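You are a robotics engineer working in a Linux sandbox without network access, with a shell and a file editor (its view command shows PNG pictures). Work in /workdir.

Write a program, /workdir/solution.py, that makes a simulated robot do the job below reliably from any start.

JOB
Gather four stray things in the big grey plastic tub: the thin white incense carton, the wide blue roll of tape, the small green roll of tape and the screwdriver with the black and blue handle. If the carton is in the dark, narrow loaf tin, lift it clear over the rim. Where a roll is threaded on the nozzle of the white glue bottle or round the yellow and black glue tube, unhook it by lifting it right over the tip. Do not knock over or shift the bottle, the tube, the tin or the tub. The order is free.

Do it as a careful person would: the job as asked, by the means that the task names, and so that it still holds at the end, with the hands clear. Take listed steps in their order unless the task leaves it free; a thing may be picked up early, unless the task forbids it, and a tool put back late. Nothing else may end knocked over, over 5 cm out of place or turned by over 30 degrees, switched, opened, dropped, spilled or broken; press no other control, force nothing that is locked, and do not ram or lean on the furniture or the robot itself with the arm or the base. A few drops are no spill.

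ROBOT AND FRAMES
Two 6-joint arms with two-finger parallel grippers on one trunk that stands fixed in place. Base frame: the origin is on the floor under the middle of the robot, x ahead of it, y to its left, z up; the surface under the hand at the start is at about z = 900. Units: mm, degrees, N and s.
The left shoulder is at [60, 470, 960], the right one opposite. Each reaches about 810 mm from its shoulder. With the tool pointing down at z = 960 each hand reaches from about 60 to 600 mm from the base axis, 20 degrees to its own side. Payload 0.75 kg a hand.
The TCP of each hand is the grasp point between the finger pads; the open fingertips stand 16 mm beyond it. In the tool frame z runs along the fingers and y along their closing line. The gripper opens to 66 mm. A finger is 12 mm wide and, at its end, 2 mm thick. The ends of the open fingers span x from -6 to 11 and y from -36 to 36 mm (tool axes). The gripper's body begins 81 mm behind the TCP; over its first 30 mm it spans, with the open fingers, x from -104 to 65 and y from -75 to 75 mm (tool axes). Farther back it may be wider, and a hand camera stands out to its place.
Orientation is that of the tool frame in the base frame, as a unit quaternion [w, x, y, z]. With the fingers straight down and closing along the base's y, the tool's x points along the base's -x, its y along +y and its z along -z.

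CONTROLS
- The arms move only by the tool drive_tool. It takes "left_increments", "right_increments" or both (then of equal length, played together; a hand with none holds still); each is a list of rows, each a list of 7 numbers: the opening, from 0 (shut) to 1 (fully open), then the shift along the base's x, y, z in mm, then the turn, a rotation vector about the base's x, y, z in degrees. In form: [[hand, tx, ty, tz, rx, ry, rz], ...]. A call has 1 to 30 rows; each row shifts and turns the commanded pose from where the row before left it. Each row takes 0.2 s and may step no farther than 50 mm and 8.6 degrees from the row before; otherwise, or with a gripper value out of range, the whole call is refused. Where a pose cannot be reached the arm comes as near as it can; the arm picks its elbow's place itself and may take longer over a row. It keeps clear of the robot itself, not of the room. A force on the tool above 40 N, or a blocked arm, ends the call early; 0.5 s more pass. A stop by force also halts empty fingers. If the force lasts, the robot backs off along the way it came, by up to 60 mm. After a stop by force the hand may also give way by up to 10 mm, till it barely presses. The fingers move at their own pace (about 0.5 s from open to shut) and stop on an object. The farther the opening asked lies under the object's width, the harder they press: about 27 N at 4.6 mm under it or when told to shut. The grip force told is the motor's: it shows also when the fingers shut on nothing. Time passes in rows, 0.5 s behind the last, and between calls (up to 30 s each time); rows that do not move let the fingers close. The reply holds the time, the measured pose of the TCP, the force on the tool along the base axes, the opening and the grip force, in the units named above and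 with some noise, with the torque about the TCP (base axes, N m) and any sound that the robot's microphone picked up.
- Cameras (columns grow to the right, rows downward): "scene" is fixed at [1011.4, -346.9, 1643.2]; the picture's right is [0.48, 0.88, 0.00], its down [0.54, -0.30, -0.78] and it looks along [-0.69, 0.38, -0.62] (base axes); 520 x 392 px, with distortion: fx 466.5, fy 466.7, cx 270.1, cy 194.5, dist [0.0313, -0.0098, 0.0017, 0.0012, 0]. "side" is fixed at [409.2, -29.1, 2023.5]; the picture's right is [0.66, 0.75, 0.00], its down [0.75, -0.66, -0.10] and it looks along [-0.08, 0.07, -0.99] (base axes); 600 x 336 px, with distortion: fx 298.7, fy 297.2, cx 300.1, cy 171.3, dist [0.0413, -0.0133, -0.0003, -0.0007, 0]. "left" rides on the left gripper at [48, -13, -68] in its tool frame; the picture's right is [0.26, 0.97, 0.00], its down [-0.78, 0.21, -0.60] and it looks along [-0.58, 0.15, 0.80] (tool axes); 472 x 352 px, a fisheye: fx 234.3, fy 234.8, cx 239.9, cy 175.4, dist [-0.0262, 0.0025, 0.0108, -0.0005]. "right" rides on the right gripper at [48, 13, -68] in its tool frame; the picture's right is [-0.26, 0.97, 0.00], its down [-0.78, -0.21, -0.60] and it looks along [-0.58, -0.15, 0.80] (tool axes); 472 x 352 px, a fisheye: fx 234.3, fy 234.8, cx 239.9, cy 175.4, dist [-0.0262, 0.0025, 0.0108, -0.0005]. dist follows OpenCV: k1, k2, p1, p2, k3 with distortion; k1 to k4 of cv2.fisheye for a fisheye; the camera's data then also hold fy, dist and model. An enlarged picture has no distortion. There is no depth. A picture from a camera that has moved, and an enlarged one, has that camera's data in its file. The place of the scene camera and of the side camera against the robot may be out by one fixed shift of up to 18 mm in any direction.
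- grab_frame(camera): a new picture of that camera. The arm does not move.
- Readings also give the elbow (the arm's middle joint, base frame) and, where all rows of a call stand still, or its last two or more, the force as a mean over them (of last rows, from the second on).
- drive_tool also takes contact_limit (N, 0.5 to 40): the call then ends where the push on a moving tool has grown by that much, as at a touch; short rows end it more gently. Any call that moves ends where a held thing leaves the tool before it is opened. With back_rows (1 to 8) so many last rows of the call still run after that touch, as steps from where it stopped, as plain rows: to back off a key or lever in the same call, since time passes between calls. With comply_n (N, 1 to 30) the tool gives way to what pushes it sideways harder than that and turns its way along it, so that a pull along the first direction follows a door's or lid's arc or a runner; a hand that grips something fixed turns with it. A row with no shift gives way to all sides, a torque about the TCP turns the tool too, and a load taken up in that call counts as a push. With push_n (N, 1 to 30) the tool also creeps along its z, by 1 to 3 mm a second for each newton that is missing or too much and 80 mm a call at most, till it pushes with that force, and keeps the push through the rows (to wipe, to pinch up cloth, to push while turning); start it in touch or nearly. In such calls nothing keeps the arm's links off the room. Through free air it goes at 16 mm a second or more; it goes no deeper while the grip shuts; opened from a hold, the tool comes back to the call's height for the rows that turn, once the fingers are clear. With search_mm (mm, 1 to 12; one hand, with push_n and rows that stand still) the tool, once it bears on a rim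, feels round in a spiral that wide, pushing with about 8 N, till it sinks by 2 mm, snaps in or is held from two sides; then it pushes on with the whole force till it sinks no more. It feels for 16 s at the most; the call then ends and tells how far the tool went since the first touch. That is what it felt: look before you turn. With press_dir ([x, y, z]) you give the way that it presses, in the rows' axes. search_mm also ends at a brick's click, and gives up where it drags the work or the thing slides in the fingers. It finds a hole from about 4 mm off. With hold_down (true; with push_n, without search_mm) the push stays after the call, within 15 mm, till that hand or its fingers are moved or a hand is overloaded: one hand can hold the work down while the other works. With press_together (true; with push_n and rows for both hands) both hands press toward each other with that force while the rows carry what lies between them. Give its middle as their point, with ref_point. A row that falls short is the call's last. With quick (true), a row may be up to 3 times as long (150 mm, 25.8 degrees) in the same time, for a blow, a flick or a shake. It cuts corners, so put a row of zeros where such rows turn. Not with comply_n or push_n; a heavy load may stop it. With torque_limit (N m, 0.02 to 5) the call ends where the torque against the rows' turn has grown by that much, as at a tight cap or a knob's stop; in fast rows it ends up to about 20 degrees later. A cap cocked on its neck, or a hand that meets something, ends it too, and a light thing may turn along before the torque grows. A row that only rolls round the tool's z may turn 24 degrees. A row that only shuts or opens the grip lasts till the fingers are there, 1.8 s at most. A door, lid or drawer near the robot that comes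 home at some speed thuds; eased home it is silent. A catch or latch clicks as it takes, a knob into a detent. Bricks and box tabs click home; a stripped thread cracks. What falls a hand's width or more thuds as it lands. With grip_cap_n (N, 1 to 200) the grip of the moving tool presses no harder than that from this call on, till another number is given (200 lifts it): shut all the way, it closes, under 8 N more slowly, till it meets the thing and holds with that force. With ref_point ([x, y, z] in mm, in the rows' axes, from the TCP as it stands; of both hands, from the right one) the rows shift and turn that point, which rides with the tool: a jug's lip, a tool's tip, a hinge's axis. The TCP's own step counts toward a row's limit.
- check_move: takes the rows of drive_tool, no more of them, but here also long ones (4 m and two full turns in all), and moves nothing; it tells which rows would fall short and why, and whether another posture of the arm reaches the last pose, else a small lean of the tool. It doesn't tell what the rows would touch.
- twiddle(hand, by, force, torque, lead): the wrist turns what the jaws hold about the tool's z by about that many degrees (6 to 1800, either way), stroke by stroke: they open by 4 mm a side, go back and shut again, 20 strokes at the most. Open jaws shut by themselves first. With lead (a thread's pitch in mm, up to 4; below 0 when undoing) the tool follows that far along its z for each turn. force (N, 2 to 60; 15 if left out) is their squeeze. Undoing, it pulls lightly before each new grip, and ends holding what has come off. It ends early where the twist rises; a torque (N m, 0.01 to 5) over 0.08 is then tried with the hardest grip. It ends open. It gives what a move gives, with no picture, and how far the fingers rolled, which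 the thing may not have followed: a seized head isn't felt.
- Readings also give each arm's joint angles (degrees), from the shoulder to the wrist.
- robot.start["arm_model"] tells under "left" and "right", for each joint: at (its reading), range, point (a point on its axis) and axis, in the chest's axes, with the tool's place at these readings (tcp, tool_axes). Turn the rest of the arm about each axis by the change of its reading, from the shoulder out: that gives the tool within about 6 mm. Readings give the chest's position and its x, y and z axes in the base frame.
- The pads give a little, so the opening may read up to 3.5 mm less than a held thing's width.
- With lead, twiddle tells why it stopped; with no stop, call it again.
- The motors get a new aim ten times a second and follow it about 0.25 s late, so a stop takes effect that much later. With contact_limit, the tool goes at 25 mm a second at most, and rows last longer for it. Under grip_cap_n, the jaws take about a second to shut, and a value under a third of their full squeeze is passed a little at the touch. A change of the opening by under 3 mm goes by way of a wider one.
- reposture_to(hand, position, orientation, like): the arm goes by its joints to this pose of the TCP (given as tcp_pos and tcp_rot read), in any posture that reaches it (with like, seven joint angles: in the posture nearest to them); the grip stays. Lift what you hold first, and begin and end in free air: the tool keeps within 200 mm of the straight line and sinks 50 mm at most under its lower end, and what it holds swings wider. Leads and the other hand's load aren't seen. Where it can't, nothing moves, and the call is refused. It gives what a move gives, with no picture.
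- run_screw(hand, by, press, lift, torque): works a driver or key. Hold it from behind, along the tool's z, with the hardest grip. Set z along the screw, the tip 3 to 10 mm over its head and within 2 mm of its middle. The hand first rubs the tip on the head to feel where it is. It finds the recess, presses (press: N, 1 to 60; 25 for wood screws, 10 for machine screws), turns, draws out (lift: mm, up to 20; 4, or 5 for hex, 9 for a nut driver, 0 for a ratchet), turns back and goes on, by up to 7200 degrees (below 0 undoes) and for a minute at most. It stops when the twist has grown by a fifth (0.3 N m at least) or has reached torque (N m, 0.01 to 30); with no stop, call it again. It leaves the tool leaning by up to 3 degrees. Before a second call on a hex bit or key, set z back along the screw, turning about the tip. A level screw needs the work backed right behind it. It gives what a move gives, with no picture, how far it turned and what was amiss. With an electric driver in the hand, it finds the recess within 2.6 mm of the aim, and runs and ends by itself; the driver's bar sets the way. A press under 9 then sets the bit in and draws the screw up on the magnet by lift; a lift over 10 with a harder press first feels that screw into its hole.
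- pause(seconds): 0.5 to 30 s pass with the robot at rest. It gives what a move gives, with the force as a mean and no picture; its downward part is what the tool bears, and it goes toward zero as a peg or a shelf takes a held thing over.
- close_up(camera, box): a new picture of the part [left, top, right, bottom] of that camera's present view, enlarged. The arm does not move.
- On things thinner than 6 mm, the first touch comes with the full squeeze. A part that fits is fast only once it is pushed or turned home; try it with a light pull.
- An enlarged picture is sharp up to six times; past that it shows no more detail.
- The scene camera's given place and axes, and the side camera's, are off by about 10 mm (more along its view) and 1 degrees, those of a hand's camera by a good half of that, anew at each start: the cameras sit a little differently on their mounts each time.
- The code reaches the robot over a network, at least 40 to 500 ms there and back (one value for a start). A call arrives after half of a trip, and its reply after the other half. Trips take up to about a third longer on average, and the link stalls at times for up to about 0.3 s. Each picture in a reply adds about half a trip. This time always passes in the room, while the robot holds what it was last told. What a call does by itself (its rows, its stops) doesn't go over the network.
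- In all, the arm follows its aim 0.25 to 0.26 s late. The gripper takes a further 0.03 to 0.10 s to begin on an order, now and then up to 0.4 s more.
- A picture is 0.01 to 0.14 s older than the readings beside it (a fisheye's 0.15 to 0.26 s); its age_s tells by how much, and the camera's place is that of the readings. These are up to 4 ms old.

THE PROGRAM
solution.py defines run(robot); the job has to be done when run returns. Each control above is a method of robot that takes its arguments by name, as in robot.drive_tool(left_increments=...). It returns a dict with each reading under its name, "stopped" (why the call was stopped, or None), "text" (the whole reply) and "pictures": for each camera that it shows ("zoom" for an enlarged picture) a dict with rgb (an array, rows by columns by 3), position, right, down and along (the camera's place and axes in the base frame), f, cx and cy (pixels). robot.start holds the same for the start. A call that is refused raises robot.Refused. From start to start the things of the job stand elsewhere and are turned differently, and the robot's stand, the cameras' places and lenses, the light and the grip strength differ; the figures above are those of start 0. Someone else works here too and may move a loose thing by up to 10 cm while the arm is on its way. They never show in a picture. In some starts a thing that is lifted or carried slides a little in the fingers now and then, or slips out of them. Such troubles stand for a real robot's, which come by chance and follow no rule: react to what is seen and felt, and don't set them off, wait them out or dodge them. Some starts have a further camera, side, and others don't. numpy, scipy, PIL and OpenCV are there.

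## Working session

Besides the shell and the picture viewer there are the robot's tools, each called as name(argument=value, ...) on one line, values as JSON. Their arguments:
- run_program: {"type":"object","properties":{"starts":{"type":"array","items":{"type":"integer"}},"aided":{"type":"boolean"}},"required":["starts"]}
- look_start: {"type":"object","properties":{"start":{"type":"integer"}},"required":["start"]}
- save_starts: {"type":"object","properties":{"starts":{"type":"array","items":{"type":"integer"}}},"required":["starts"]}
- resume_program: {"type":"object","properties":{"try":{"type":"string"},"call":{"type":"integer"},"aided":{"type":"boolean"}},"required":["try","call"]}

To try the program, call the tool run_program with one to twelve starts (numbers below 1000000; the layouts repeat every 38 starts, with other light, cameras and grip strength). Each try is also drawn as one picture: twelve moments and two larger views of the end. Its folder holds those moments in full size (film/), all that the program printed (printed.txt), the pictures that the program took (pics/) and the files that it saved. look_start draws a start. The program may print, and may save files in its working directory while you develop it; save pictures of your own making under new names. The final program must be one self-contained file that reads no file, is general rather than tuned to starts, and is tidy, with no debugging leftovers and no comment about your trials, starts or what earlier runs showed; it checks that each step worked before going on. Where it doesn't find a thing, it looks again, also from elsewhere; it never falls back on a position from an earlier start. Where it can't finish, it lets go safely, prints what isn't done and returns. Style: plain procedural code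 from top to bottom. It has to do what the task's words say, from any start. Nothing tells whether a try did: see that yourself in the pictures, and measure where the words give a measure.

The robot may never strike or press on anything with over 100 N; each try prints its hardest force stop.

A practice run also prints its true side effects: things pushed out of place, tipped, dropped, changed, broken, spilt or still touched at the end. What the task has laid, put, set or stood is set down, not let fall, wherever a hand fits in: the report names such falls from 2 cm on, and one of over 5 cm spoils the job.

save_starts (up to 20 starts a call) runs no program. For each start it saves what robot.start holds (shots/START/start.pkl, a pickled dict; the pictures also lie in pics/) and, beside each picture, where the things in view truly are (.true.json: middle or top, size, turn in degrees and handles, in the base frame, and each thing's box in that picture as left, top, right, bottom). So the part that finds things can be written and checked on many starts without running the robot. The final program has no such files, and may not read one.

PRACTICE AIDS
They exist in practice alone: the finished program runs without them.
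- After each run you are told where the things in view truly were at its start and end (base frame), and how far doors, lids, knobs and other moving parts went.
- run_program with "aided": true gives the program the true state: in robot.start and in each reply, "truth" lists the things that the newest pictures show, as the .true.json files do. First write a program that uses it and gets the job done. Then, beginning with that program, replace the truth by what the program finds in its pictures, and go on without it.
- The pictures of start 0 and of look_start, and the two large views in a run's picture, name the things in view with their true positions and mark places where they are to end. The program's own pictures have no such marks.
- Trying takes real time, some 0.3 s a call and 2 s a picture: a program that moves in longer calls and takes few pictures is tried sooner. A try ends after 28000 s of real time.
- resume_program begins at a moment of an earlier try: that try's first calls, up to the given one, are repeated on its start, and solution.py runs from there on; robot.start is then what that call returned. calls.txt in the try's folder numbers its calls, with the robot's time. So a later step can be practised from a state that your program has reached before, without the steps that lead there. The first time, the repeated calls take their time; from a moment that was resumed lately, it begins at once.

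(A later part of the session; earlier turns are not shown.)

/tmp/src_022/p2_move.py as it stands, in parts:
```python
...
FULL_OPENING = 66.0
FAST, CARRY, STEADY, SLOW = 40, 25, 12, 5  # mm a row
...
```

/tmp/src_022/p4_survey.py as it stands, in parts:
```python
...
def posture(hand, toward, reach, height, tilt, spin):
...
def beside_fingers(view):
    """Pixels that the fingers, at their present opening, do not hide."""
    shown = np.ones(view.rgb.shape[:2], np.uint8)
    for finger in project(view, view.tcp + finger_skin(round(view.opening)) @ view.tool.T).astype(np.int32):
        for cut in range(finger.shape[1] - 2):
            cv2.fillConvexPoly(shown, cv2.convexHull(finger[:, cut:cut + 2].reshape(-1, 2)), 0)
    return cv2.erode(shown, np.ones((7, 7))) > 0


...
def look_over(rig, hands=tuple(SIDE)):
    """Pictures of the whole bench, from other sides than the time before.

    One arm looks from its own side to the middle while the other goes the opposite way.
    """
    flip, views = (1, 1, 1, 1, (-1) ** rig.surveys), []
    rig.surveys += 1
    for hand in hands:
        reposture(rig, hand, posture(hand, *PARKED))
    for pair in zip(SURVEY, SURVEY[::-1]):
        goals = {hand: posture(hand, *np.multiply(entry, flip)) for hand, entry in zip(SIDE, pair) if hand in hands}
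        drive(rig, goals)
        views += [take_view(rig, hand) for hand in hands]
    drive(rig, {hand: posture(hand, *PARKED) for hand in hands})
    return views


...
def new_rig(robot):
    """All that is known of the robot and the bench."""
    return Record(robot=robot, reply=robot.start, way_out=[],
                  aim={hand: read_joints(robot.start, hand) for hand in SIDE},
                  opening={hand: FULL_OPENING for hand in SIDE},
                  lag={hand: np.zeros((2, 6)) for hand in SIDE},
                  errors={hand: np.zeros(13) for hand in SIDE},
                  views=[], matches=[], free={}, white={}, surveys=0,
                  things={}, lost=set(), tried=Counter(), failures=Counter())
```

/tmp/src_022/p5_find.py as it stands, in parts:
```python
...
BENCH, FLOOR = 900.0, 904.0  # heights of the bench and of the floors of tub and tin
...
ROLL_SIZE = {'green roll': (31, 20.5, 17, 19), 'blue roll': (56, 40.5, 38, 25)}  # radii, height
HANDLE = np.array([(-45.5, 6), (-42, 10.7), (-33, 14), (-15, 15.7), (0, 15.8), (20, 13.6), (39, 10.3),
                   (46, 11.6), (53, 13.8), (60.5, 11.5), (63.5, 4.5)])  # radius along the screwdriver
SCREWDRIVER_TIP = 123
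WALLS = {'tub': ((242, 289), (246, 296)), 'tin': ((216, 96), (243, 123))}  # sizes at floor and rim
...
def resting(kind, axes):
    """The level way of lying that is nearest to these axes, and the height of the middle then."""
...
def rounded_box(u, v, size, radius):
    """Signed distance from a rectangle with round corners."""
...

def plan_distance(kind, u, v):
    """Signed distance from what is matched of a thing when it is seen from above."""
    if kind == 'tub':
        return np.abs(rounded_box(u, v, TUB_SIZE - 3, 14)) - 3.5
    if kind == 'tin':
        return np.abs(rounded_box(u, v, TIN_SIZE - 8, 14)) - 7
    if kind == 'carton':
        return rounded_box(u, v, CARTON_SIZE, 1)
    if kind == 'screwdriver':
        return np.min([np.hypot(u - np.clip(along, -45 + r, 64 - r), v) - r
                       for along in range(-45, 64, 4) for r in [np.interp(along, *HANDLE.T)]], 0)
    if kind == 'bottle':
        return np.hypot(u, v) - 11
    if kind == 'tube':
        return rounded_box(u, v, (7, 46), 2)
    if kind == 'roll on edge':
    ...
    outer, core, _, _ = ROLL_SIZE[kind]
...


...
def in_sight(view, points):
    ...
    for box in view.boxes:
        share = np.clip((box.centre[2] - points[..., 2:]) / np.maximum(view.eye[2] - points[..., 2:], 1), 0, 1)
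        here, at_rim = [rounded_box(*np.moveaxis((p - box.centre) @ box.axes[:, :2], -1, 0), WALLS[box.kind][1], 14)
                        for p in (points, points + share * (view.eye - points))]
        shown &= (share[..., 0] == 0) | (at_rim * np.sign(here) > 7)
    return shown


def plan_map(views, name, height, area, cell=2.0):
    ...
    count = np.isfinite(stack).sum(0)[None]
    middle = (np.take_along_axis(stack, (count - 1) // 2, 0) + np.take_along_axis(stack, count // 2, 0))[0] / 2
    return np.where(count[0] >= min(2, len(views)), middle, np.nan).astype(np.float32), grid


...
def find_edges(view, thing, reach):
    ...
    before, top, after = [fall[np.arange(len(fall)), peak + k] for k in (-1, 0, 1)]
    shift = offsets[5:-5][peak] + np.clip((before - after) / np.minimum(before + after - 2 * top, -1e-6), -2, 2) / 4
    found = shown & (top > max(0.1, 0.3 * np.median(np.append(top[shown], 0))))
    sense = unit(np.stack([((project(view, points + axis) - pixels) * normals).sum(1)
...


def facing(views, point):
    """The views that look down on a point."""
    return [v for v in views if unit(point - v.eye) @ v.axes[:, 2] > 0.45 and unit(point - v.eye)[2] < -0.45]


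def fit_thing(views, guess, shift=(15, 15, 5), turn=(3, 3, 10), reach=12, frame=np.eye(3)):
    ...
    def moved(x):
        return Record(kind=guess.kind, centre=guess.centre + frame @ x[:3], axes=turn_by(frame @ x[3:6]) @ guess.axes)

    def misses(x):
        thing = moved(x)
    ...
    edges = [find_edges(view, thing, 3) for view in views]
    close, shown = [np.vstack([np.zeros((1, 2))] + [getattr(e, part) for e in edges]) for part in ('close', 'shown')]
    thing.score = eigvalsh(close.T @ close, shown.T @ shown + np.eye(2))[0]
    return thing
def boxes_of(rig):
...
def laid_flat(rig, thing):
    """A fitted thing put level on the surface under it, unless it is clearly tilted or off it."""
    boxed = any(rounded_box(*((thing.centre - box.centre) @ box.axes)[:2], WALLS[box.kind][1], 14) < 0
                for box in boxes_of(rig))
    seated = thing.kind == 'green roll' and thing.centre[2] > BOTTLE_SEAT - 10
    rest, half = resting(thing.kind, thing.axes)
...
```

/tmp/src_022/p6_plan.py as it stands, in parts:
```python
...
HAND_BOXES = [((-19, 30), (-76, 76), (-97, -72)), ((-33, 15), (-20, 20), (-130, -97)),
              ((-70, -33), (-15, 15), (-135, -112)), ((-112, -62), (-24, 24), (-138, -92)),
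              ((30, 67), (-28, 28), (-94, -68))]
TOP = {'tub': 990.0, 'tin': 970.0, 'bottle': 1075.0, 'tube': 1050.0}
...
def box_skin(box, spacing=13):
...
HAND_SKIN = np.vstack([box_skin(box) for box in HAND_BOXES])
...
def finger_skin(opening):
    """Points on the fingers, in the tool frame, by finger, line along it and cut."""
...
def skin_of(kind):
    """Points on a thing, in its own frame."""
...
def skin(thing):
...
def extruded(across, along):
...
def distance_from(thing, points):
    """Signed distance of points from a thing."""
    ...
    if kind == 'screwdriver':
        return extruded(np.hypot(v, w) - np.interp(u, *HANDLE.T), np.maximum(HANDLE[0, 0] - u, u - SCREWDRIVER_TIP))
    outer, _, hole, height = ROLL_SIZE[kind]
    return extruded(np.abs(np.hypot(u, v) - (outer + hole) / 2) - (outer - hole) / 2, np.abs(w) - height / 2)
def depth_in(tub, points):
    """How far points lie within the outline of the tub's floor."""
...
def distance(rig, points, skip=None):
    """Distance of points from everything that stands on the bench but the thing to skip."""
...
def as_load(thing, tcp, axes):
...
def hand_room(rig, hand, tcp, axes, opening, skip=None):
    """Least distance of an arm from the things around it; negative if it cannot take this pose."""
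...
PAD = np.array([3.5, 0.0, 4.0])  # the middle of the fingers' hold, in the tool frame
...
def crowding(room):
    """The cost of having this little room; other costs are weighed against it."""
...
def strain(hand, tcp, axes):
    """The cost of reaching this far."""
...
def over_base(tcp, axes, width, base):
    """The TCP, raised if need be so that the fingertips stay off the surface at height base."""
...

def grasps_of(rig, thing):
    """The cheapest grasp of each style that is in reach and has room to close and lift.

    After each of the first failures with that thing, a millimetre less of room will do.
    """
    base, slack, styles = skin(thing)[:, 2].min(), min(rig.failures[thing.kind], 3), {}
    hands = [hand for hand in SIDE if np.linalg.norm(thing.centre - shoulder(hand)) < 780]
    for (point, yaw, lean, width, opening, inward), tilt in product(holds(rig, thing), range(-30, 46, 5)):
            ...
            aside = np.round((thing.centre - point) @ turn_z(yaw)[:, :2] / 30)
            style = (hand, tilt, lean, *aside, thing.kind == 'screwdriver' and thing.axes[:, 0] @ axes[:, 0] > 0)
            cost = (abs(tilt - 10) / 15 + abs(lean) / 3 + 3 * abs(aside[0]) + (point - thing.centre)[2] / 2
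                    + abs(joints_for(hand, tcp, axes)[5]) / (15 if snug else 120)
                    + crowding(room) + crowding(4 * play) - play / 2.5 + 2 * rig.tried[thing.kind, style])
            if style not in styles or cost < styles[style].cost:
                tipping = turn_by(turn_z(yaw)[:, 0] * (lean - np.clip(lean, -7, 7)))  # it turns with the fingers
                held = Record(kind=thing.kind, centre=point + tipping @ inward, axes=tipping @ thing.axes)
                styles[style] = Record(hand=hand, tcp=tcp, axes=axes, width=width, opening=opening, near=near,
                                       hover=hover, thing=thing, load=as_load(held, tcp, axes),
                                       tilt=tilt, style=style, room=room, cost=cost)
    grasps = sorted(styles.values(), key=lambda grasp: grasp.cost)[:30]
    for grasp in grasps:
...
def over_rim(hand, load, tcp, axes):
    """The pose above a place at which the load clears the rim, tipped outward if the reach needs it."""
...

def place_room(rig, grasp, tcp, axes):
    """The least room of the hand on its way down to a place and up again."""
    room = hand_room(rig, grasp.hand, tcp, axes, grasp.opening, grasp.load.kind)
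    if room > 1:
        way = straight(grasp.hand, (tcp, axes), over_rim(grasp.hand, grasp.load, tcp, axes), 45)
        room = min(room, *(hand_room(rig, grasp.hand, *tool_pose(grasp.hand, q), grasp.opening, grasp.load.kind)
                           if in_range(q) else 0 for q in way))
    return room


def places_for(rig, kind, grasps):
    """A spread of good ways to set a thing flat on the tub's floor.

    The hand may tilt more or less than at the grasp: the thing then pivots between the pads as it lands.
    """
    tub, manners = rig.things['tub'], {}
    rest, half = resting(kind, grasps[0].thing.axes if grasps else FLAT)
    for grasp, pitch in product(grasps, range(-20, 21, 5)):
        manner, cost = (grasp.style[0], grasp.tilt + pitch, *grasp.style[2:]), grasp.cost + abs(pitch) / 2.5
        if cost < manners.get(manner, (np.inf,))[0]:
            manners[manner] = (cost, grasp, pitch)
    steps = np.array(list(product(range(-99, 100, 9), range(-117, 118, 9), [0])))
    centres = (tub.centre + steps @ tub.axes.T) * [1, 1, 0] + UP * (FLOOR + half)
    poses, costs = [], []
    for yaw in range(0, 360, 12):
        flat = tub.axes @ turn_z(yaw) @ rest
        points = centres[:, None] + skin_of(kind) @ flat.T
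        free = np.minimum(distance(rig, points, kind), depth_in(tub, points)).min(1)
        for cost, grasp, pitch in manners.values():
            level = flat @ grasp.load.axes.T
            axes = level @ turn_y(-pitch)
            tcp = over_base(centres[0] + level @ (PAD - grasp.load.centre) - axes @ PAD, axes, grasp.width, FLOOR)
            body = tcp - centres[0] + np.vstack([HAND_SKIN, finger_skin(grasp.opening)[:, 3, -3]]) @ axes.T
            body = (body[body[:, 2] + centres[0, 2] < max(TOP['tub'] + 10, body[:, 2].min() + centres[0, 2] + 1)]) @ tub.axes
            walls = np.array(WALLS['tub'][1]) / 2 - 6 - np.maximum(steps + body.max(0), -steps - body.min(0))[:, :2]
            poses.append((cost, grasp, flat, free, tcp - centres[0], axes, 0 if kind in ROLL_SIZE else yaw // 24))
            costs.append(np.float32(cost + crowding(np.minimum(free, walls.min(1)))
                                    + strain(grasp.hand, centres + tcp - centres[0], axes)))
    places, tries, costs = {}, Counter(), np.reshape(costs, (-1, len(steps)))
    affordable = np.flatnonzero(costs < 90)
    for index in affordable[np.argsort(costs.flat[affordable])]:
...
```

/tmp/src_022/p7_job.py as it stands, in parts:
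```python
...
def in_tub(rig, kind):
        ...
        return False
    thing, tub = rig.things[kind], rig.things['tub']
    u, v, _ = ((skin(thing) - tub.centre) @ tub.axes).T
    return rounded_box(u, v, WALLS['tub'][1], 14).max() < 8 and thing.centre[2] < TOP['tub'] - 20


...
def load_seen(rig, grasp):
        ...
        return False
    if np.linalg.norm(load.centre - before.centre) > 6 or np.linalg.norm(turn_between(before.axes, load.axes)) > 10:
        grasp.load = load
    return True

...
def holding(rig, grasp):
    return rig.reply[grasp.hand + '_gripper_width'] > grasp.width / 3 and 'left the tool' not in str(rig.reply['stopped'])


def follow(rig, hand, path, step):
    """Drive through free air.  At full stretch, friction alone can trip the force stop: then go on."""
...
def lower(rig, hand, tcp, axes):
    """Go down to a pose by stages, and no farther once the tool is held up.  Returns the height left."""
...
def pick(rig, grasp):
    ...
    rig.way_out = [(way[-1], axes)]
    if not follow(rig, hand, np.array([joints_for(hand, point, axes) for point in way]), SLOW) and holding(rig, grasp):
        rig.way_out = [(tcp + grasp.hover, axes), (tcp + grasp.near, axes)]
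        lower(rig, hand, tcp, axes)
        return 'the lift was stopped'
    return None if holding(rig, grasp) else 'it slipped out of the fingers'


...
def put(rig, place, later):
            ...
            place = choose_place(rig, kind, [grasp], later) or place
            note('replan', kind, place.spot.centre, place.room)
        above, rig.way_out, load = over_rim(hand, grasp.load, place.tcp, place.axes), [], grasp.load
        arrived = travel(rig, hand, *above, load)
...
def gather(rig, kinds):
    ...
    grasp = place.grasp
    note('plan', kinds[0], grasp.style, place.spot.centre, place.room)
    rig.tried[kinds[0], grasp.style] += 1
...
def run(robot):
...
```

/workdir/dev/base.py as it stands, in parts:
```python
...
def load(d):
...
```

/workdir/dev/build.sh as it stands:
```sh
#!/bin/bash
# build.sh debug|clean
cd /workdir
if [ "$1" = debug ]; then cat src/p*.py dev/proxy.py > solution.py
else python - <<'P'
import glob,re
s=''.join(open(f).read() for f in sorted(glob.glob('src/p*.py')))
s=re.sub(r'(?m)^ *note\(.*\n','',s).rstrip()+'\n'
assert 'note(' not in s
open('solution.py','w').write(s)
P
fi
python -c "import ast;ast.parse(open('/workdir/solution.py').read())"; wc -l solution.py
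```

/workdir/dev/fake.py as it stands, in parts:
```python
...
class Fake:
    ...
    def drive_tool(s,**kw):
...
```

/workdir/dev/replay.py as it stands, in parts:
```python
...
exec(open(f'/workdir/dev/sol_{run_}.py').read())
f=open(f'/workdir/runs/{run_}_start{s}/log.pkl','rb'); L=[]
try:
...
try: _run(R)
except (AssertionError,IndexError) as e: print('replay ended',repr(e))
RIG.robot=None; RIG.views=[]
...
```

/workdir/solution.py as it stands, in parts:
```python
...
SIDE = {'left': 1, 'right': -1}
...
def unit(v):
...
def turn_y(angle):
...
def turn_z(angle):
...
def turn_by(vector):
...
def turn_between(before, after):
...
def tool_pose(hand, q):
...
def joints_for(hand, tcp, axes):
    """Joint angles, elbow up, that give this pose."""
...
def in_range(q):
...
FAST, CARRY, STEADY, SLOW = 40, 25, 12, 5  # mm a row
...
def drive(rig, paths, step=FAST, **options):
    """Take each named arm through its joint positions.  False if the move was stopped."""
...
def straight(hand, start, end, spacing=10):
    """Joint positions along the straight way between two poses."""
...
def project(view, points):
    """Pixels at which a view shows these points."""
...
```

```bash
cd /workdir && python - <<'P'
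import re
def sub(f, a, b):
    p='src/'+f; s=open(p).read()
    assert s.count(a)==1,(f,a,s.count(a))
    open(p,'w').write(s.replace(a,b))

sub('p4_survey.py',
"""        goals = {hand: posture(hand, *np.multiply(entry, flip)) for hand, entry in zip(SIDE, pair) if hand in hands}
        drive(rig, goals)
""",
"""        entries = dict(zip(SIDE, pair))
        drive(rig, {hand: posture(hand, *np.multiply(entries[hand], flip)) for hand in hands})
""")
sub('p4_survey.py',
"""    for finger in project(view, view.tcp + finger_skin(round(view.opening)) @ view.tool.T).astype(np.int32):
""",
"""    fingers = view.tcp + finger_skin(round(view.opening)) @ view.tool.T
    for finger in project(view, fingers).astype(np.int32):
""")
sub('p4_survey.py',
"""                  things={}, lost=set(), tried=Counter(), failures=Counter())
""",
"""                  things={}, lost=set(), tried=Counter(), failures=Counter())


""")

sub('p5_find.py',
"""def plan_distance(kind, u, v):
""",
"""def outside_rim(box, points):
    \"\"\"How far points lie outside the rim of the tub or the tin, seen from above.\"\"\"
    u, v, _ = np.moveaxis((points - box.centre) @ box.axes, -1, 0)
    return rounded_box(u, v, WALLS[box.kind][1], 14)


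def plan_distance(kind, u, v):
""")
sub('p5_find.py',
"""        share = np.clip((box.centre[2] - points[..., 2:]) / np.maximum(view.eye[2] - points[..., 2:], 1), 0, 1)
        here, at_rim = [rounded_box(*np.moveaxis((p - box.centre) @ box.axes[:, :2], -1, 0), WALLS[box.kind][1], 14)
                        for p in (points, points + share * (view.eye - points))]
        shown &= (share[..., 0] == 0) | (at_rim * np.sign(here) > 7)
""",
"""        height = points[..., 2:]
        share = np.clip((box.centre[2] - height) / np.maximum(view.eye[2] - height, 1), 0, 1)
        at_rim = outside_rim(box, points + share * (view.eye - points))
        shown &= (share[..., 0] == 0) | (at_rim * np.sign(outside_rim(box, points)) > 7)
""")
sub('p5_find.py',
"""    middle = (np.take_along_axis(stack, (count - 1) // 2, 0) + np.take_along_axis(stack, count // 2, 0))[0] / 2
    return np.where(count[0] >= min(2, len(views)), middle, np.nan).astype(np.float32), grid
""",
"""    low, high = [np.take_along_axis(stack, rank // 2, 0)[0] for rank in (count - 1, count)]
    return np.where(count[0] >= min(2, len(views)), (low + high) / 2, np.nan).astype(np.float32), grid
""")
sub('p5_find.py',
"""    shift = offsets[5:-5][peak] + np.clip((before - after) / np.minimum(before + after - 2 * top, -1e-6), -2, 2) / 4
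""",
"""    bend = np.minimum(before + after - 2 * top, -1e-6)
    shift = offsets[5:-5][peak] + np.clip((before - after) / bend, -2, 2) / 4
""")
sub('p5_find.py',
"""        return Record(kind=guess.kind, centre=guess.centre + frame @ x[:3], axes=turn_by(frame @ x[3:6]) @ guess.axes)
""",
"""        return Record(kind=guess.kind, centre=guess.centre + frame @ x[:3],
                      axes=turn_by(frame @ x[3:6]) @ guess.axes)
""")
sub('p5_find.py',
"""    close, shown = [np.vstack([np.zeros((1, 2))] + [getattr(e, part) for e in edges]) for part in ('close', 'shown')]
""",
"""    close = np.vstack([np.zeros((1, 2))] + [e.close for e in edges])
    shown = np.vstack([np.zeros((1, 2))] + [e.shown for e in edges])
""")
sub('p5_find.py',
"""    boxed = any(rounded_box(*((thing.centre - box.centre) @ box.axes)[:2], WALLS[box.kind][1], 14) < 0
                for box in boxes_of(rig))
""",
"""    boxed = any(outside_rim(box, thing.centre) < 0 for box in boxes_of(rig))
""")
sub('p5_find.py',
"""    return [v for v in views if unit(point - v.eye) @ v.axes[:, 2] > 0.45 and unit(point - v.eye)[2] < -0.45]
""",
"""    rays = [unit(point - view.eye) for view in views]
    return [view for view, ray in zip(views, rays) if ray @ view.axes[:, 2] > 0.45 and ray[2] < -0.45]
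""")

sub('p6_plan.py',
"""        return extruded(np.hypot(v, w) - np.interp(u, *HANDLE.T), np.maximum(HANDLE[0, 0] - u, u - SCREWDRIVER_TIP))
""",
"""        beyond_ends = np.maximum(HANDLE[0, 0] - u, u - SCREWDRIVER_TIP)
        return extruded(np.hypot(v, w) - np.interp(u, *HANDLE.T), beyond_ends)
""")
sub('p6_plan.py',
"""def grasps_of(rig, thing):
    \"\"\"The cheapest grasp of each style that is in reach and has room to close and lift.

    After each of the first failures with that thing, a millimetre less of room will do.
    \"\"\"
""",
"""def grasps_of(rig, thing):
    \"\"\"The cheapest grasp of each style that is in reach and has room to close and lift.

    The hand comes to a grasp's TCP by way of the offsets hover and near.  After each of the first
    failures with that thing, a millimetre less of room will do.
    \"\"\"
""")
sub('p6_plan.py',
"""            style = (hand, tilt, lean, *aside, thing.kind == 'screwdriver' and thing.axes[:, 0] @ axes[:, 0] > 0)
            cost = (abs(tilt - 10) / 15 + abs(lean) / 3 + 3 * abs(aside[0]) + (point - thing.centre)[2] / 2
                    + abs(joints_for(hand, tcp, axes)[5]) / (15 if snug else 120)
                    + crowding(room) + crowding(4 * play) - play / 2.5 + 2 * rig.tried[thing.kind, style])
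            if style not in styles or cost < styles[style].cost:
                tipping = turn_by(turn_z(yaw)[:, 0] * (lean - np.clip(lean, -7, 7)))  # it turns with the fingers
                held = Record(kind=thing.kind, centre=point + tipping @ inward, axes=tipping @ thing.axes)
                styles[style] = Record(hand=hand, tcp=tcp, axes=axes, width=width, opening=opening, near=near,
                                       hover=hover, thing=thing, load=as_load(held, tcp, axes),
                                       tilt=tilt, style=style, room=room, cost=cost)
""",
"""            tip_forward = thing.kind == 'screwdriver' and thing.axes[:, 0] @ axes[:, 0] > 0
            style = (hand, tilt, lean, *aside, tip_forward)
            cost = (abs(tilt - 10) / 15 + abs(lean) / 3 + 3 * abs(aside[0]) + (point - thing.centre)[2] / 2
                    + abs(joints_for(hand, tcp, axes)[5]) / (15 if snug else 120)
                    + crowding(room) + crowding(4 * play) - play / 2.5 + 2 * rig.tried[thing.kind, style])
            if style not in styles or cost < styles[style].cost:
                # As the fingers shut, the thing takes on most of their lean.
                tipping = turn_by(turn_z(yaw)[:, 0] * (lean - np.clip(lean, -7, 7)))
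                held = Record(kind=thing.kind, centre=point + tipping @ inward, axes=tipping @ thing.axes)
                styles[style] = Record(hand=hand, tcp=tcp, axes=axes, width=width, opening=opening,
                                       near=near, hover=hover, thing=thing, load=as_load(held, tcp, axes),
                                       tilt=tilt, style=style, cost=cost)
""")
s=open('src/p6_plan.py').read()
i=s.index('def place_room(')
s=s[:i]+'''def place_room(rig, grasp, tcp, axes):
    """The least room of the hand on its way down to a place and up again."""
    def room_at(pose):
        return hand_room(rig, grasp.hand, *pose, grasp.opening, grasp.load.kind)

    room = room_at((tcp, axes))
    if room <= 1:
        return room
    way = straight(grasp.hand, (tcp, axes), over_rim(grasp.hand, grasp.load, tcp, axes), 45)
    return min(room, *(room_at(tool_pose(grasp.hand, q)) if in_range(q) else 0 for q in way))


def manners_of(grasps):
    """The cheapest cost, grasp and pitch for each attitude in which the hand may set a thing down.

    The hand may be pitched against its tilt at the grasp: the thing then pivots between the pads.
    """
    manners = {}
    for grasp, pitch in product(grasps, range(-20, 21, 5)):
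        attitude = (grasp.hand, grasp.tilt + pitch, *grasp.style[2:])
        cost = grasp.cost + abs(pitch) / 2.5
        if attitude not in manners or cost < manners[attitude][0]:
            manners[attitude] = (cost, grasp, pitch)
    return list(manners.values())


def wall_room(tub, grasp, tcp, axes, steps):
    """Roughly how far the hand stays from the tub's walls when it is moved by steps in the tub's axes."""
    body = tcp + np.vstack([HAND_SKIN, finger_skin(grasp.opening)[:, 3, -3]]) @ axes.T
    low = (body[body[:, 2] < max(TOP['tub'] + 10, body[:, 2].min() + 1)] - tub.centre) @ tub.axes
    extent = np.maximum(steps + low.max(0), -steps - low.min(0))[:, :2]
    return (np.array(WALLS['tub'][1]) / 2 - 6 - extent).min(1)


def landings(rig, kind, grasps, steps):
    """For each turn of a thing and each manner: the poses on the tub's floor, with their rough costs."""
    tub, manners = rig.things['tub'], manners_of(grasps)
    rest, half = resting(kind, grasps[0].thing.axes)
    middle = np.append(tub.centre[:2], FLOOR + half)
    shifts = steps @ tub.axes.T
    for yaw in range(0, 360, 12):
        flat = tub.axes @ turn_z(yaw) @ rest
        points = (middle + shifts)[:, None] + skin_of(kind) @ flat.T
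        free = np.minimum(distance(rig, points, kind), depth_in(tub, points)).min(1)
        for cost, grasp, pitch in manners:
            level = flat @ grasp.load.axes.T
            axes = level @ turn_y(-pitch)
            tcp = middle + level @ (PAD - grasp.load.centre) - axes @ PAD
            tcp = over_base(tcp, axes, grasp.width, FLOOR)
            cost = cost + strain(grasp.hand, tcp + shifts, axes)
            rough = cost + crowding(np.minimum(free, wall_room(tub, grasp, tcp, axes, steps)))
            yield Record(grasp=grasp, axes=axes, tcp=tcp, middle=middle, shifts=shifts, flat=flat, free=free,
                         turn=0 if kind in ROLL_SIZE else yaw // 24, cost=cost, rough=np.float32(rough))


def places_for(rig, kind, grasps):
    """A spread of good ways to set a thing flat on the tub's floor: the likeliest landings, checked."""
    steps = np.array(list(product(range(-99, 100, 9), range(-117, 118, 9), [0])))
    options = list(landings(rig, kind, grasps, steps)) if grasps else []
    costs = np.ravel([option.rough for option in options])
    affordable = np.flatnonzero(costs < 90)
    places, tries = {}, Counter()
    for index in affordable[np.argsort(costs[affordable])]:
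        if len(places) == 300 or tries.total() == 3000:
            break
        option, cell = options[index // len(steps)], index % len(steps)
        grasp, tcp, axes = option.grasp, option.tcp + option.shifts[cell], option.axes
        patch = (*steps[cell] // 18, option.turn)
        if patch in places or tries[patch] == 25 or not in_range(joints_for(grasp.hand, tcp, axes)):
            continue
        tries[patch] += 1
        room = min(option.free[cell], place_room(rig, grasp, tcp, axes))
        cost = option.cost[cell] + crowding(room)
        if cost < costs[index] + 3:
            spot = Record(kind=kind, centre=option.middle + option.shifts[cell], axes=option.flat)
            places[patch] = Record(grasp=grasp, load=grasp.load, tcp=tcp, axes=axes, spot=spot, cost=cost)
    return list(places.values())


def taken_up(place):
    """Points of a thing at its place and of the low parts of the hand that sets it there."""
    fingers = finger_skin(place.grasp.opening)[:, 1::4, :8:2].reshape(-1, 3)
    hand = np.vstack([fingers, box_skin(HAND_BOXES[-1], 30)])
    return np.vstack([skin(place.spot), place.tcp + hand @ place.axes.T])


def first_place(pools):
    """The place from the first pool with which the places of all pools go together best."""
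    chains, costs = np.zeros((1, 0), int), np.zeros(1, np.float32)
    for number, pool in enumerate(pools):
        points = np.array([taken_up(place) for place in pool])
        total = costs[:, None] + np.float32([place.cost for place in pool])
        for earlier, chosen in zip(pools[:number], chains.T):
            room = np.array([distance_from(place.spot, points).min(1) for place in earlier])
            total += 0.6 * np.float32(crowding(room))[chosen]
        kept = np.argsort(total, axis=None)[:10000]
        chains, costs = np.column_stack([chains[kept // len(pool)], kept % len(pool)]), total.flat[kept]
    return pools[0][chains[0, 0]]


'''
s=s.replace('def taken_up(place)','def space_for(place)').replace('[taken_up(place) for','[space_for(place) for')
open('src/p6_plan.py','w').write(s)

sub('p7_job.py',
"""    thing, tub = rig.things[kind], rig.things['tub']
    u, v, _ = ((skin(thing) - tub.centre) @ tub.axes).T
    return rounded_box(u, v, WALLS['tub'][1], 14).max() < 8 and thing.centre[2] < TOP['tub'] - 20
""",
"""    thing = rig.things[kind]
    return outside_rim(rig.things['tub'], skin(thing)).max() < 8 and thing.centre[2] < TOP['tub'] - 20
""")
sub('p7_job.py',
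"""    if np.linalg.norm(load.centre - before.centre) > 6 or np.linalg.norm(turn_between(before.axes, load.axes)) > 10:
        grasp.load = load
""",
"""    slid, turned = load.centre - before.centre, turn_between(before.axes, load.axes)
    if np.linalg.norm(slid) > 6 or np.linalg.norm(turned) > 10:
        grasp.load = load
""")
sub('p7_job.py',
"""    return rig.reply[grasp.hand + '_gripper_width'] > grasp.width / 3 and 'left the tool' not in str(rig.reply['stopped'])
""",
"""    width = rig.reply[grasp.hand + '_gripper_width']
    return width > grasp.width / 3 and 'left the tool' not in str(rig.reply['stopped'])
""")
sub('p7_job.py',
"""    if not follow(rig, hand, np.array([joints_for(hand, point, axes) for point in way]), SLOW) and holding(rig, grasp):
        rig.way_out = [(tcp + grasp.hover, axes), (tcp + grasp.near, axes)]
        lower(rig, hand, tcp, axes)
        return 'the lift was stopped'
    return None if holding(rig, grasp) else 'it slipped out of the fingers'
""",
"""    lifted = follow(rig, hand, np.array([joints_for(hand, point, axes) for point in way]), SLOW)
    if not holding(rig, grasp):
        return 'it slipped out of the fingers'
    if not lifted:
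        rig.way_out = [(tcp + grasp.hover, axes), (tcp + grasp.near, axes)]
        lower(rig, hand, tcp, axes)
        return 'the lift was stopped'
    return None
""")
sub('p7_job.py',"place.spot.centre, place.room)\n        above","place.spot.centre, place.cost)\n        above")
sub('p7_job.py',"grasp.style, place.spot.centre, place.room)","grasp.style, place.spot.centre, place.cost)")
P
dev/build.sh clean; awk 'length>110{print FILENAME": "FNR": "length": "$0}' solution.py; grep -n "\.room" src/*.py; python -m pyflakes solution.py 2>&1 | head
cat > dev/strict.py <<'P'
# strict.py run start: feeds logged replies to solution.py and compares the arguments of its calls
import sys,pickle,os,time
run_,s=sys.argv[1:3]
exec(open('/workdir/solution.py').read())
f=open(f'/workdir/runs/{run_}_start{s}/log.pkl','rb'); L=[]
try:
    while True: L.append(pickle.load(f))
except (EOFError,pickle.UnpicklingError): pass
worst=0; first=None
class Rep:
    class Refused(Exception): pass
    start=L[0][2]; i=0
    def __getattr__(s,name):
        def call(**kw):
            global worst,first
            s.i+=1; assert L[s.i][0]==name,(s.i,name)
            old=L[s.i][1]; assert set(old)==set(kw),(s.i,'keys')
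            for k in kw:
                if isinstance(kw[k],str): assert kw[k]==old[k]
                else:
                    assert np.shape(kw[k])==np.shape(old[k]),(s.i,'shape')
                    d=np.abs(np.array(kw[k])-np.array(old[k])).max(); worst=max(worst,d)
                    if d>0.01 and first is None: first=s.i
            if isinstance(L[s.i][2],str): raise Rep.Refused(L[s.i][2])
            return L[s.i][2]
        return call
R=Rep(); os.chdir('/tmp'); t=time.time()
try: run(R)
except (AssertionError,IndexError) as e: print('replay ended',repr(e))
print(s,'calls',R.i,'of',len(L)-1,'worst',worst,'first',first,'%.0f s'%(time.time()-t))
P
nproc; free -g; ls runs | tail -12
```

```text
1425 solution.py
solution.py: 191: 114:         rig.lag[hand] += np.clip(surprise, -0.5, 0.5) * [run > 0.25, run < -0.25] * (0.7 if step < FAST else 0.25)
solution.py: 1231: 112:     rig.reply = rig.robot.drive_tool(**{hand + '_increments': [[opening / FULL_OPENING, 0, 0, 0, 0, 0, 0]] * 2})
solution.py: 1354: 112:     """Set the held thing down in the tub and look that it lies there.  Returns what went wrong, if anything."""
python3.13: No module named pyflakes
2
               total        used        free      shared  buff/cache   available
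Mem:               3           0           3           0           0           3
Swap:              0           0           0
018_start41
019_start48
020_start42
021_start51
022_start52
022_start55
022_start56
022_start59
022_start60
022_start63
022_start64
022_start66
```

```bash
cd /workdir && python - <<'P'
def sub(f, a, b):
    p='src/'+f; s=open(p).read()
    assert s.count(a)==1,(f,a,s.count(a))
    open(p,'w').write(s.replace(a,b))
sub('p2_move.py',"""        rig.lag[hand] += np.clip(surprise, -0.5, 0.5) * [run > 0.25, run < -0.25] * (0.7 if step < FAST else 0.25)
""","""        trust = 0.7 if step < FAST else 0.25
        rig.lag[hand] += np.clip(surprise, -0.5, 0.5) * [run > 0.25, run < -0.25] * trust
""")
sub('p7_job.py',"""    rig.reply = rig.robot.drive_tool(**{hand + '_increments': [[opening / FULL_OPENING, 0, 0, 0, 0, 0, 0]] * 2})
""","""    rows = [[opening / FULL_OPENING, 0, 0, 0, 0, 0, 0]] * 2
    rig.reply = rig.robot.drive_tool(**{hand + '_increments': rows})
""")
sub('p7_job.py','''    """Set the held thing down in the tub and look that it lies there.  Returns what went wrong, if anything."""
''','''    """Set the held thing down in the tub and look that it lies there.  Returns what went wrong, if anything.

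    The place is chosen anew if the thing has slid in the fingers or something is in its way.
    """
''')
P
dev/build.sh clean; export OMP_NUM_THREADS=1 OPENBLAS_NUM_THREADS=1; (timeout 560 python dev/strict.py 022 52 &  timeout 560 python dev/strict.py 022 55 ; wait)
```

```text
1430 solution.py
blue roll: set down in the tub
screwdriver: set down in the tub
carton: set down in the tub
green roll: set down in the tub
All four things are in the tub.
52 calls 205 of 205 worst 2.2737367544323206e-13 first None 144 s
blue roll: set down in the tub
screwdriver: set down in the tub
carton: it is not where it was
carton: set down in the tub
green roll: set down in the tub
All four things are in the tub.
55 calls 275 of 275 worst 4.547473508864641e-13 first None 172 s
```

```bash
cd /workdir && cp solution.py dev/sol_023.py && cp -r src /tmp/src_023 && md5sum solution.py && grep -n "truth\|open(\|pickle\|note(" solution.py
```

```text
c3eb6866ce55bb0d0d05d547499ee115  solution.py
```

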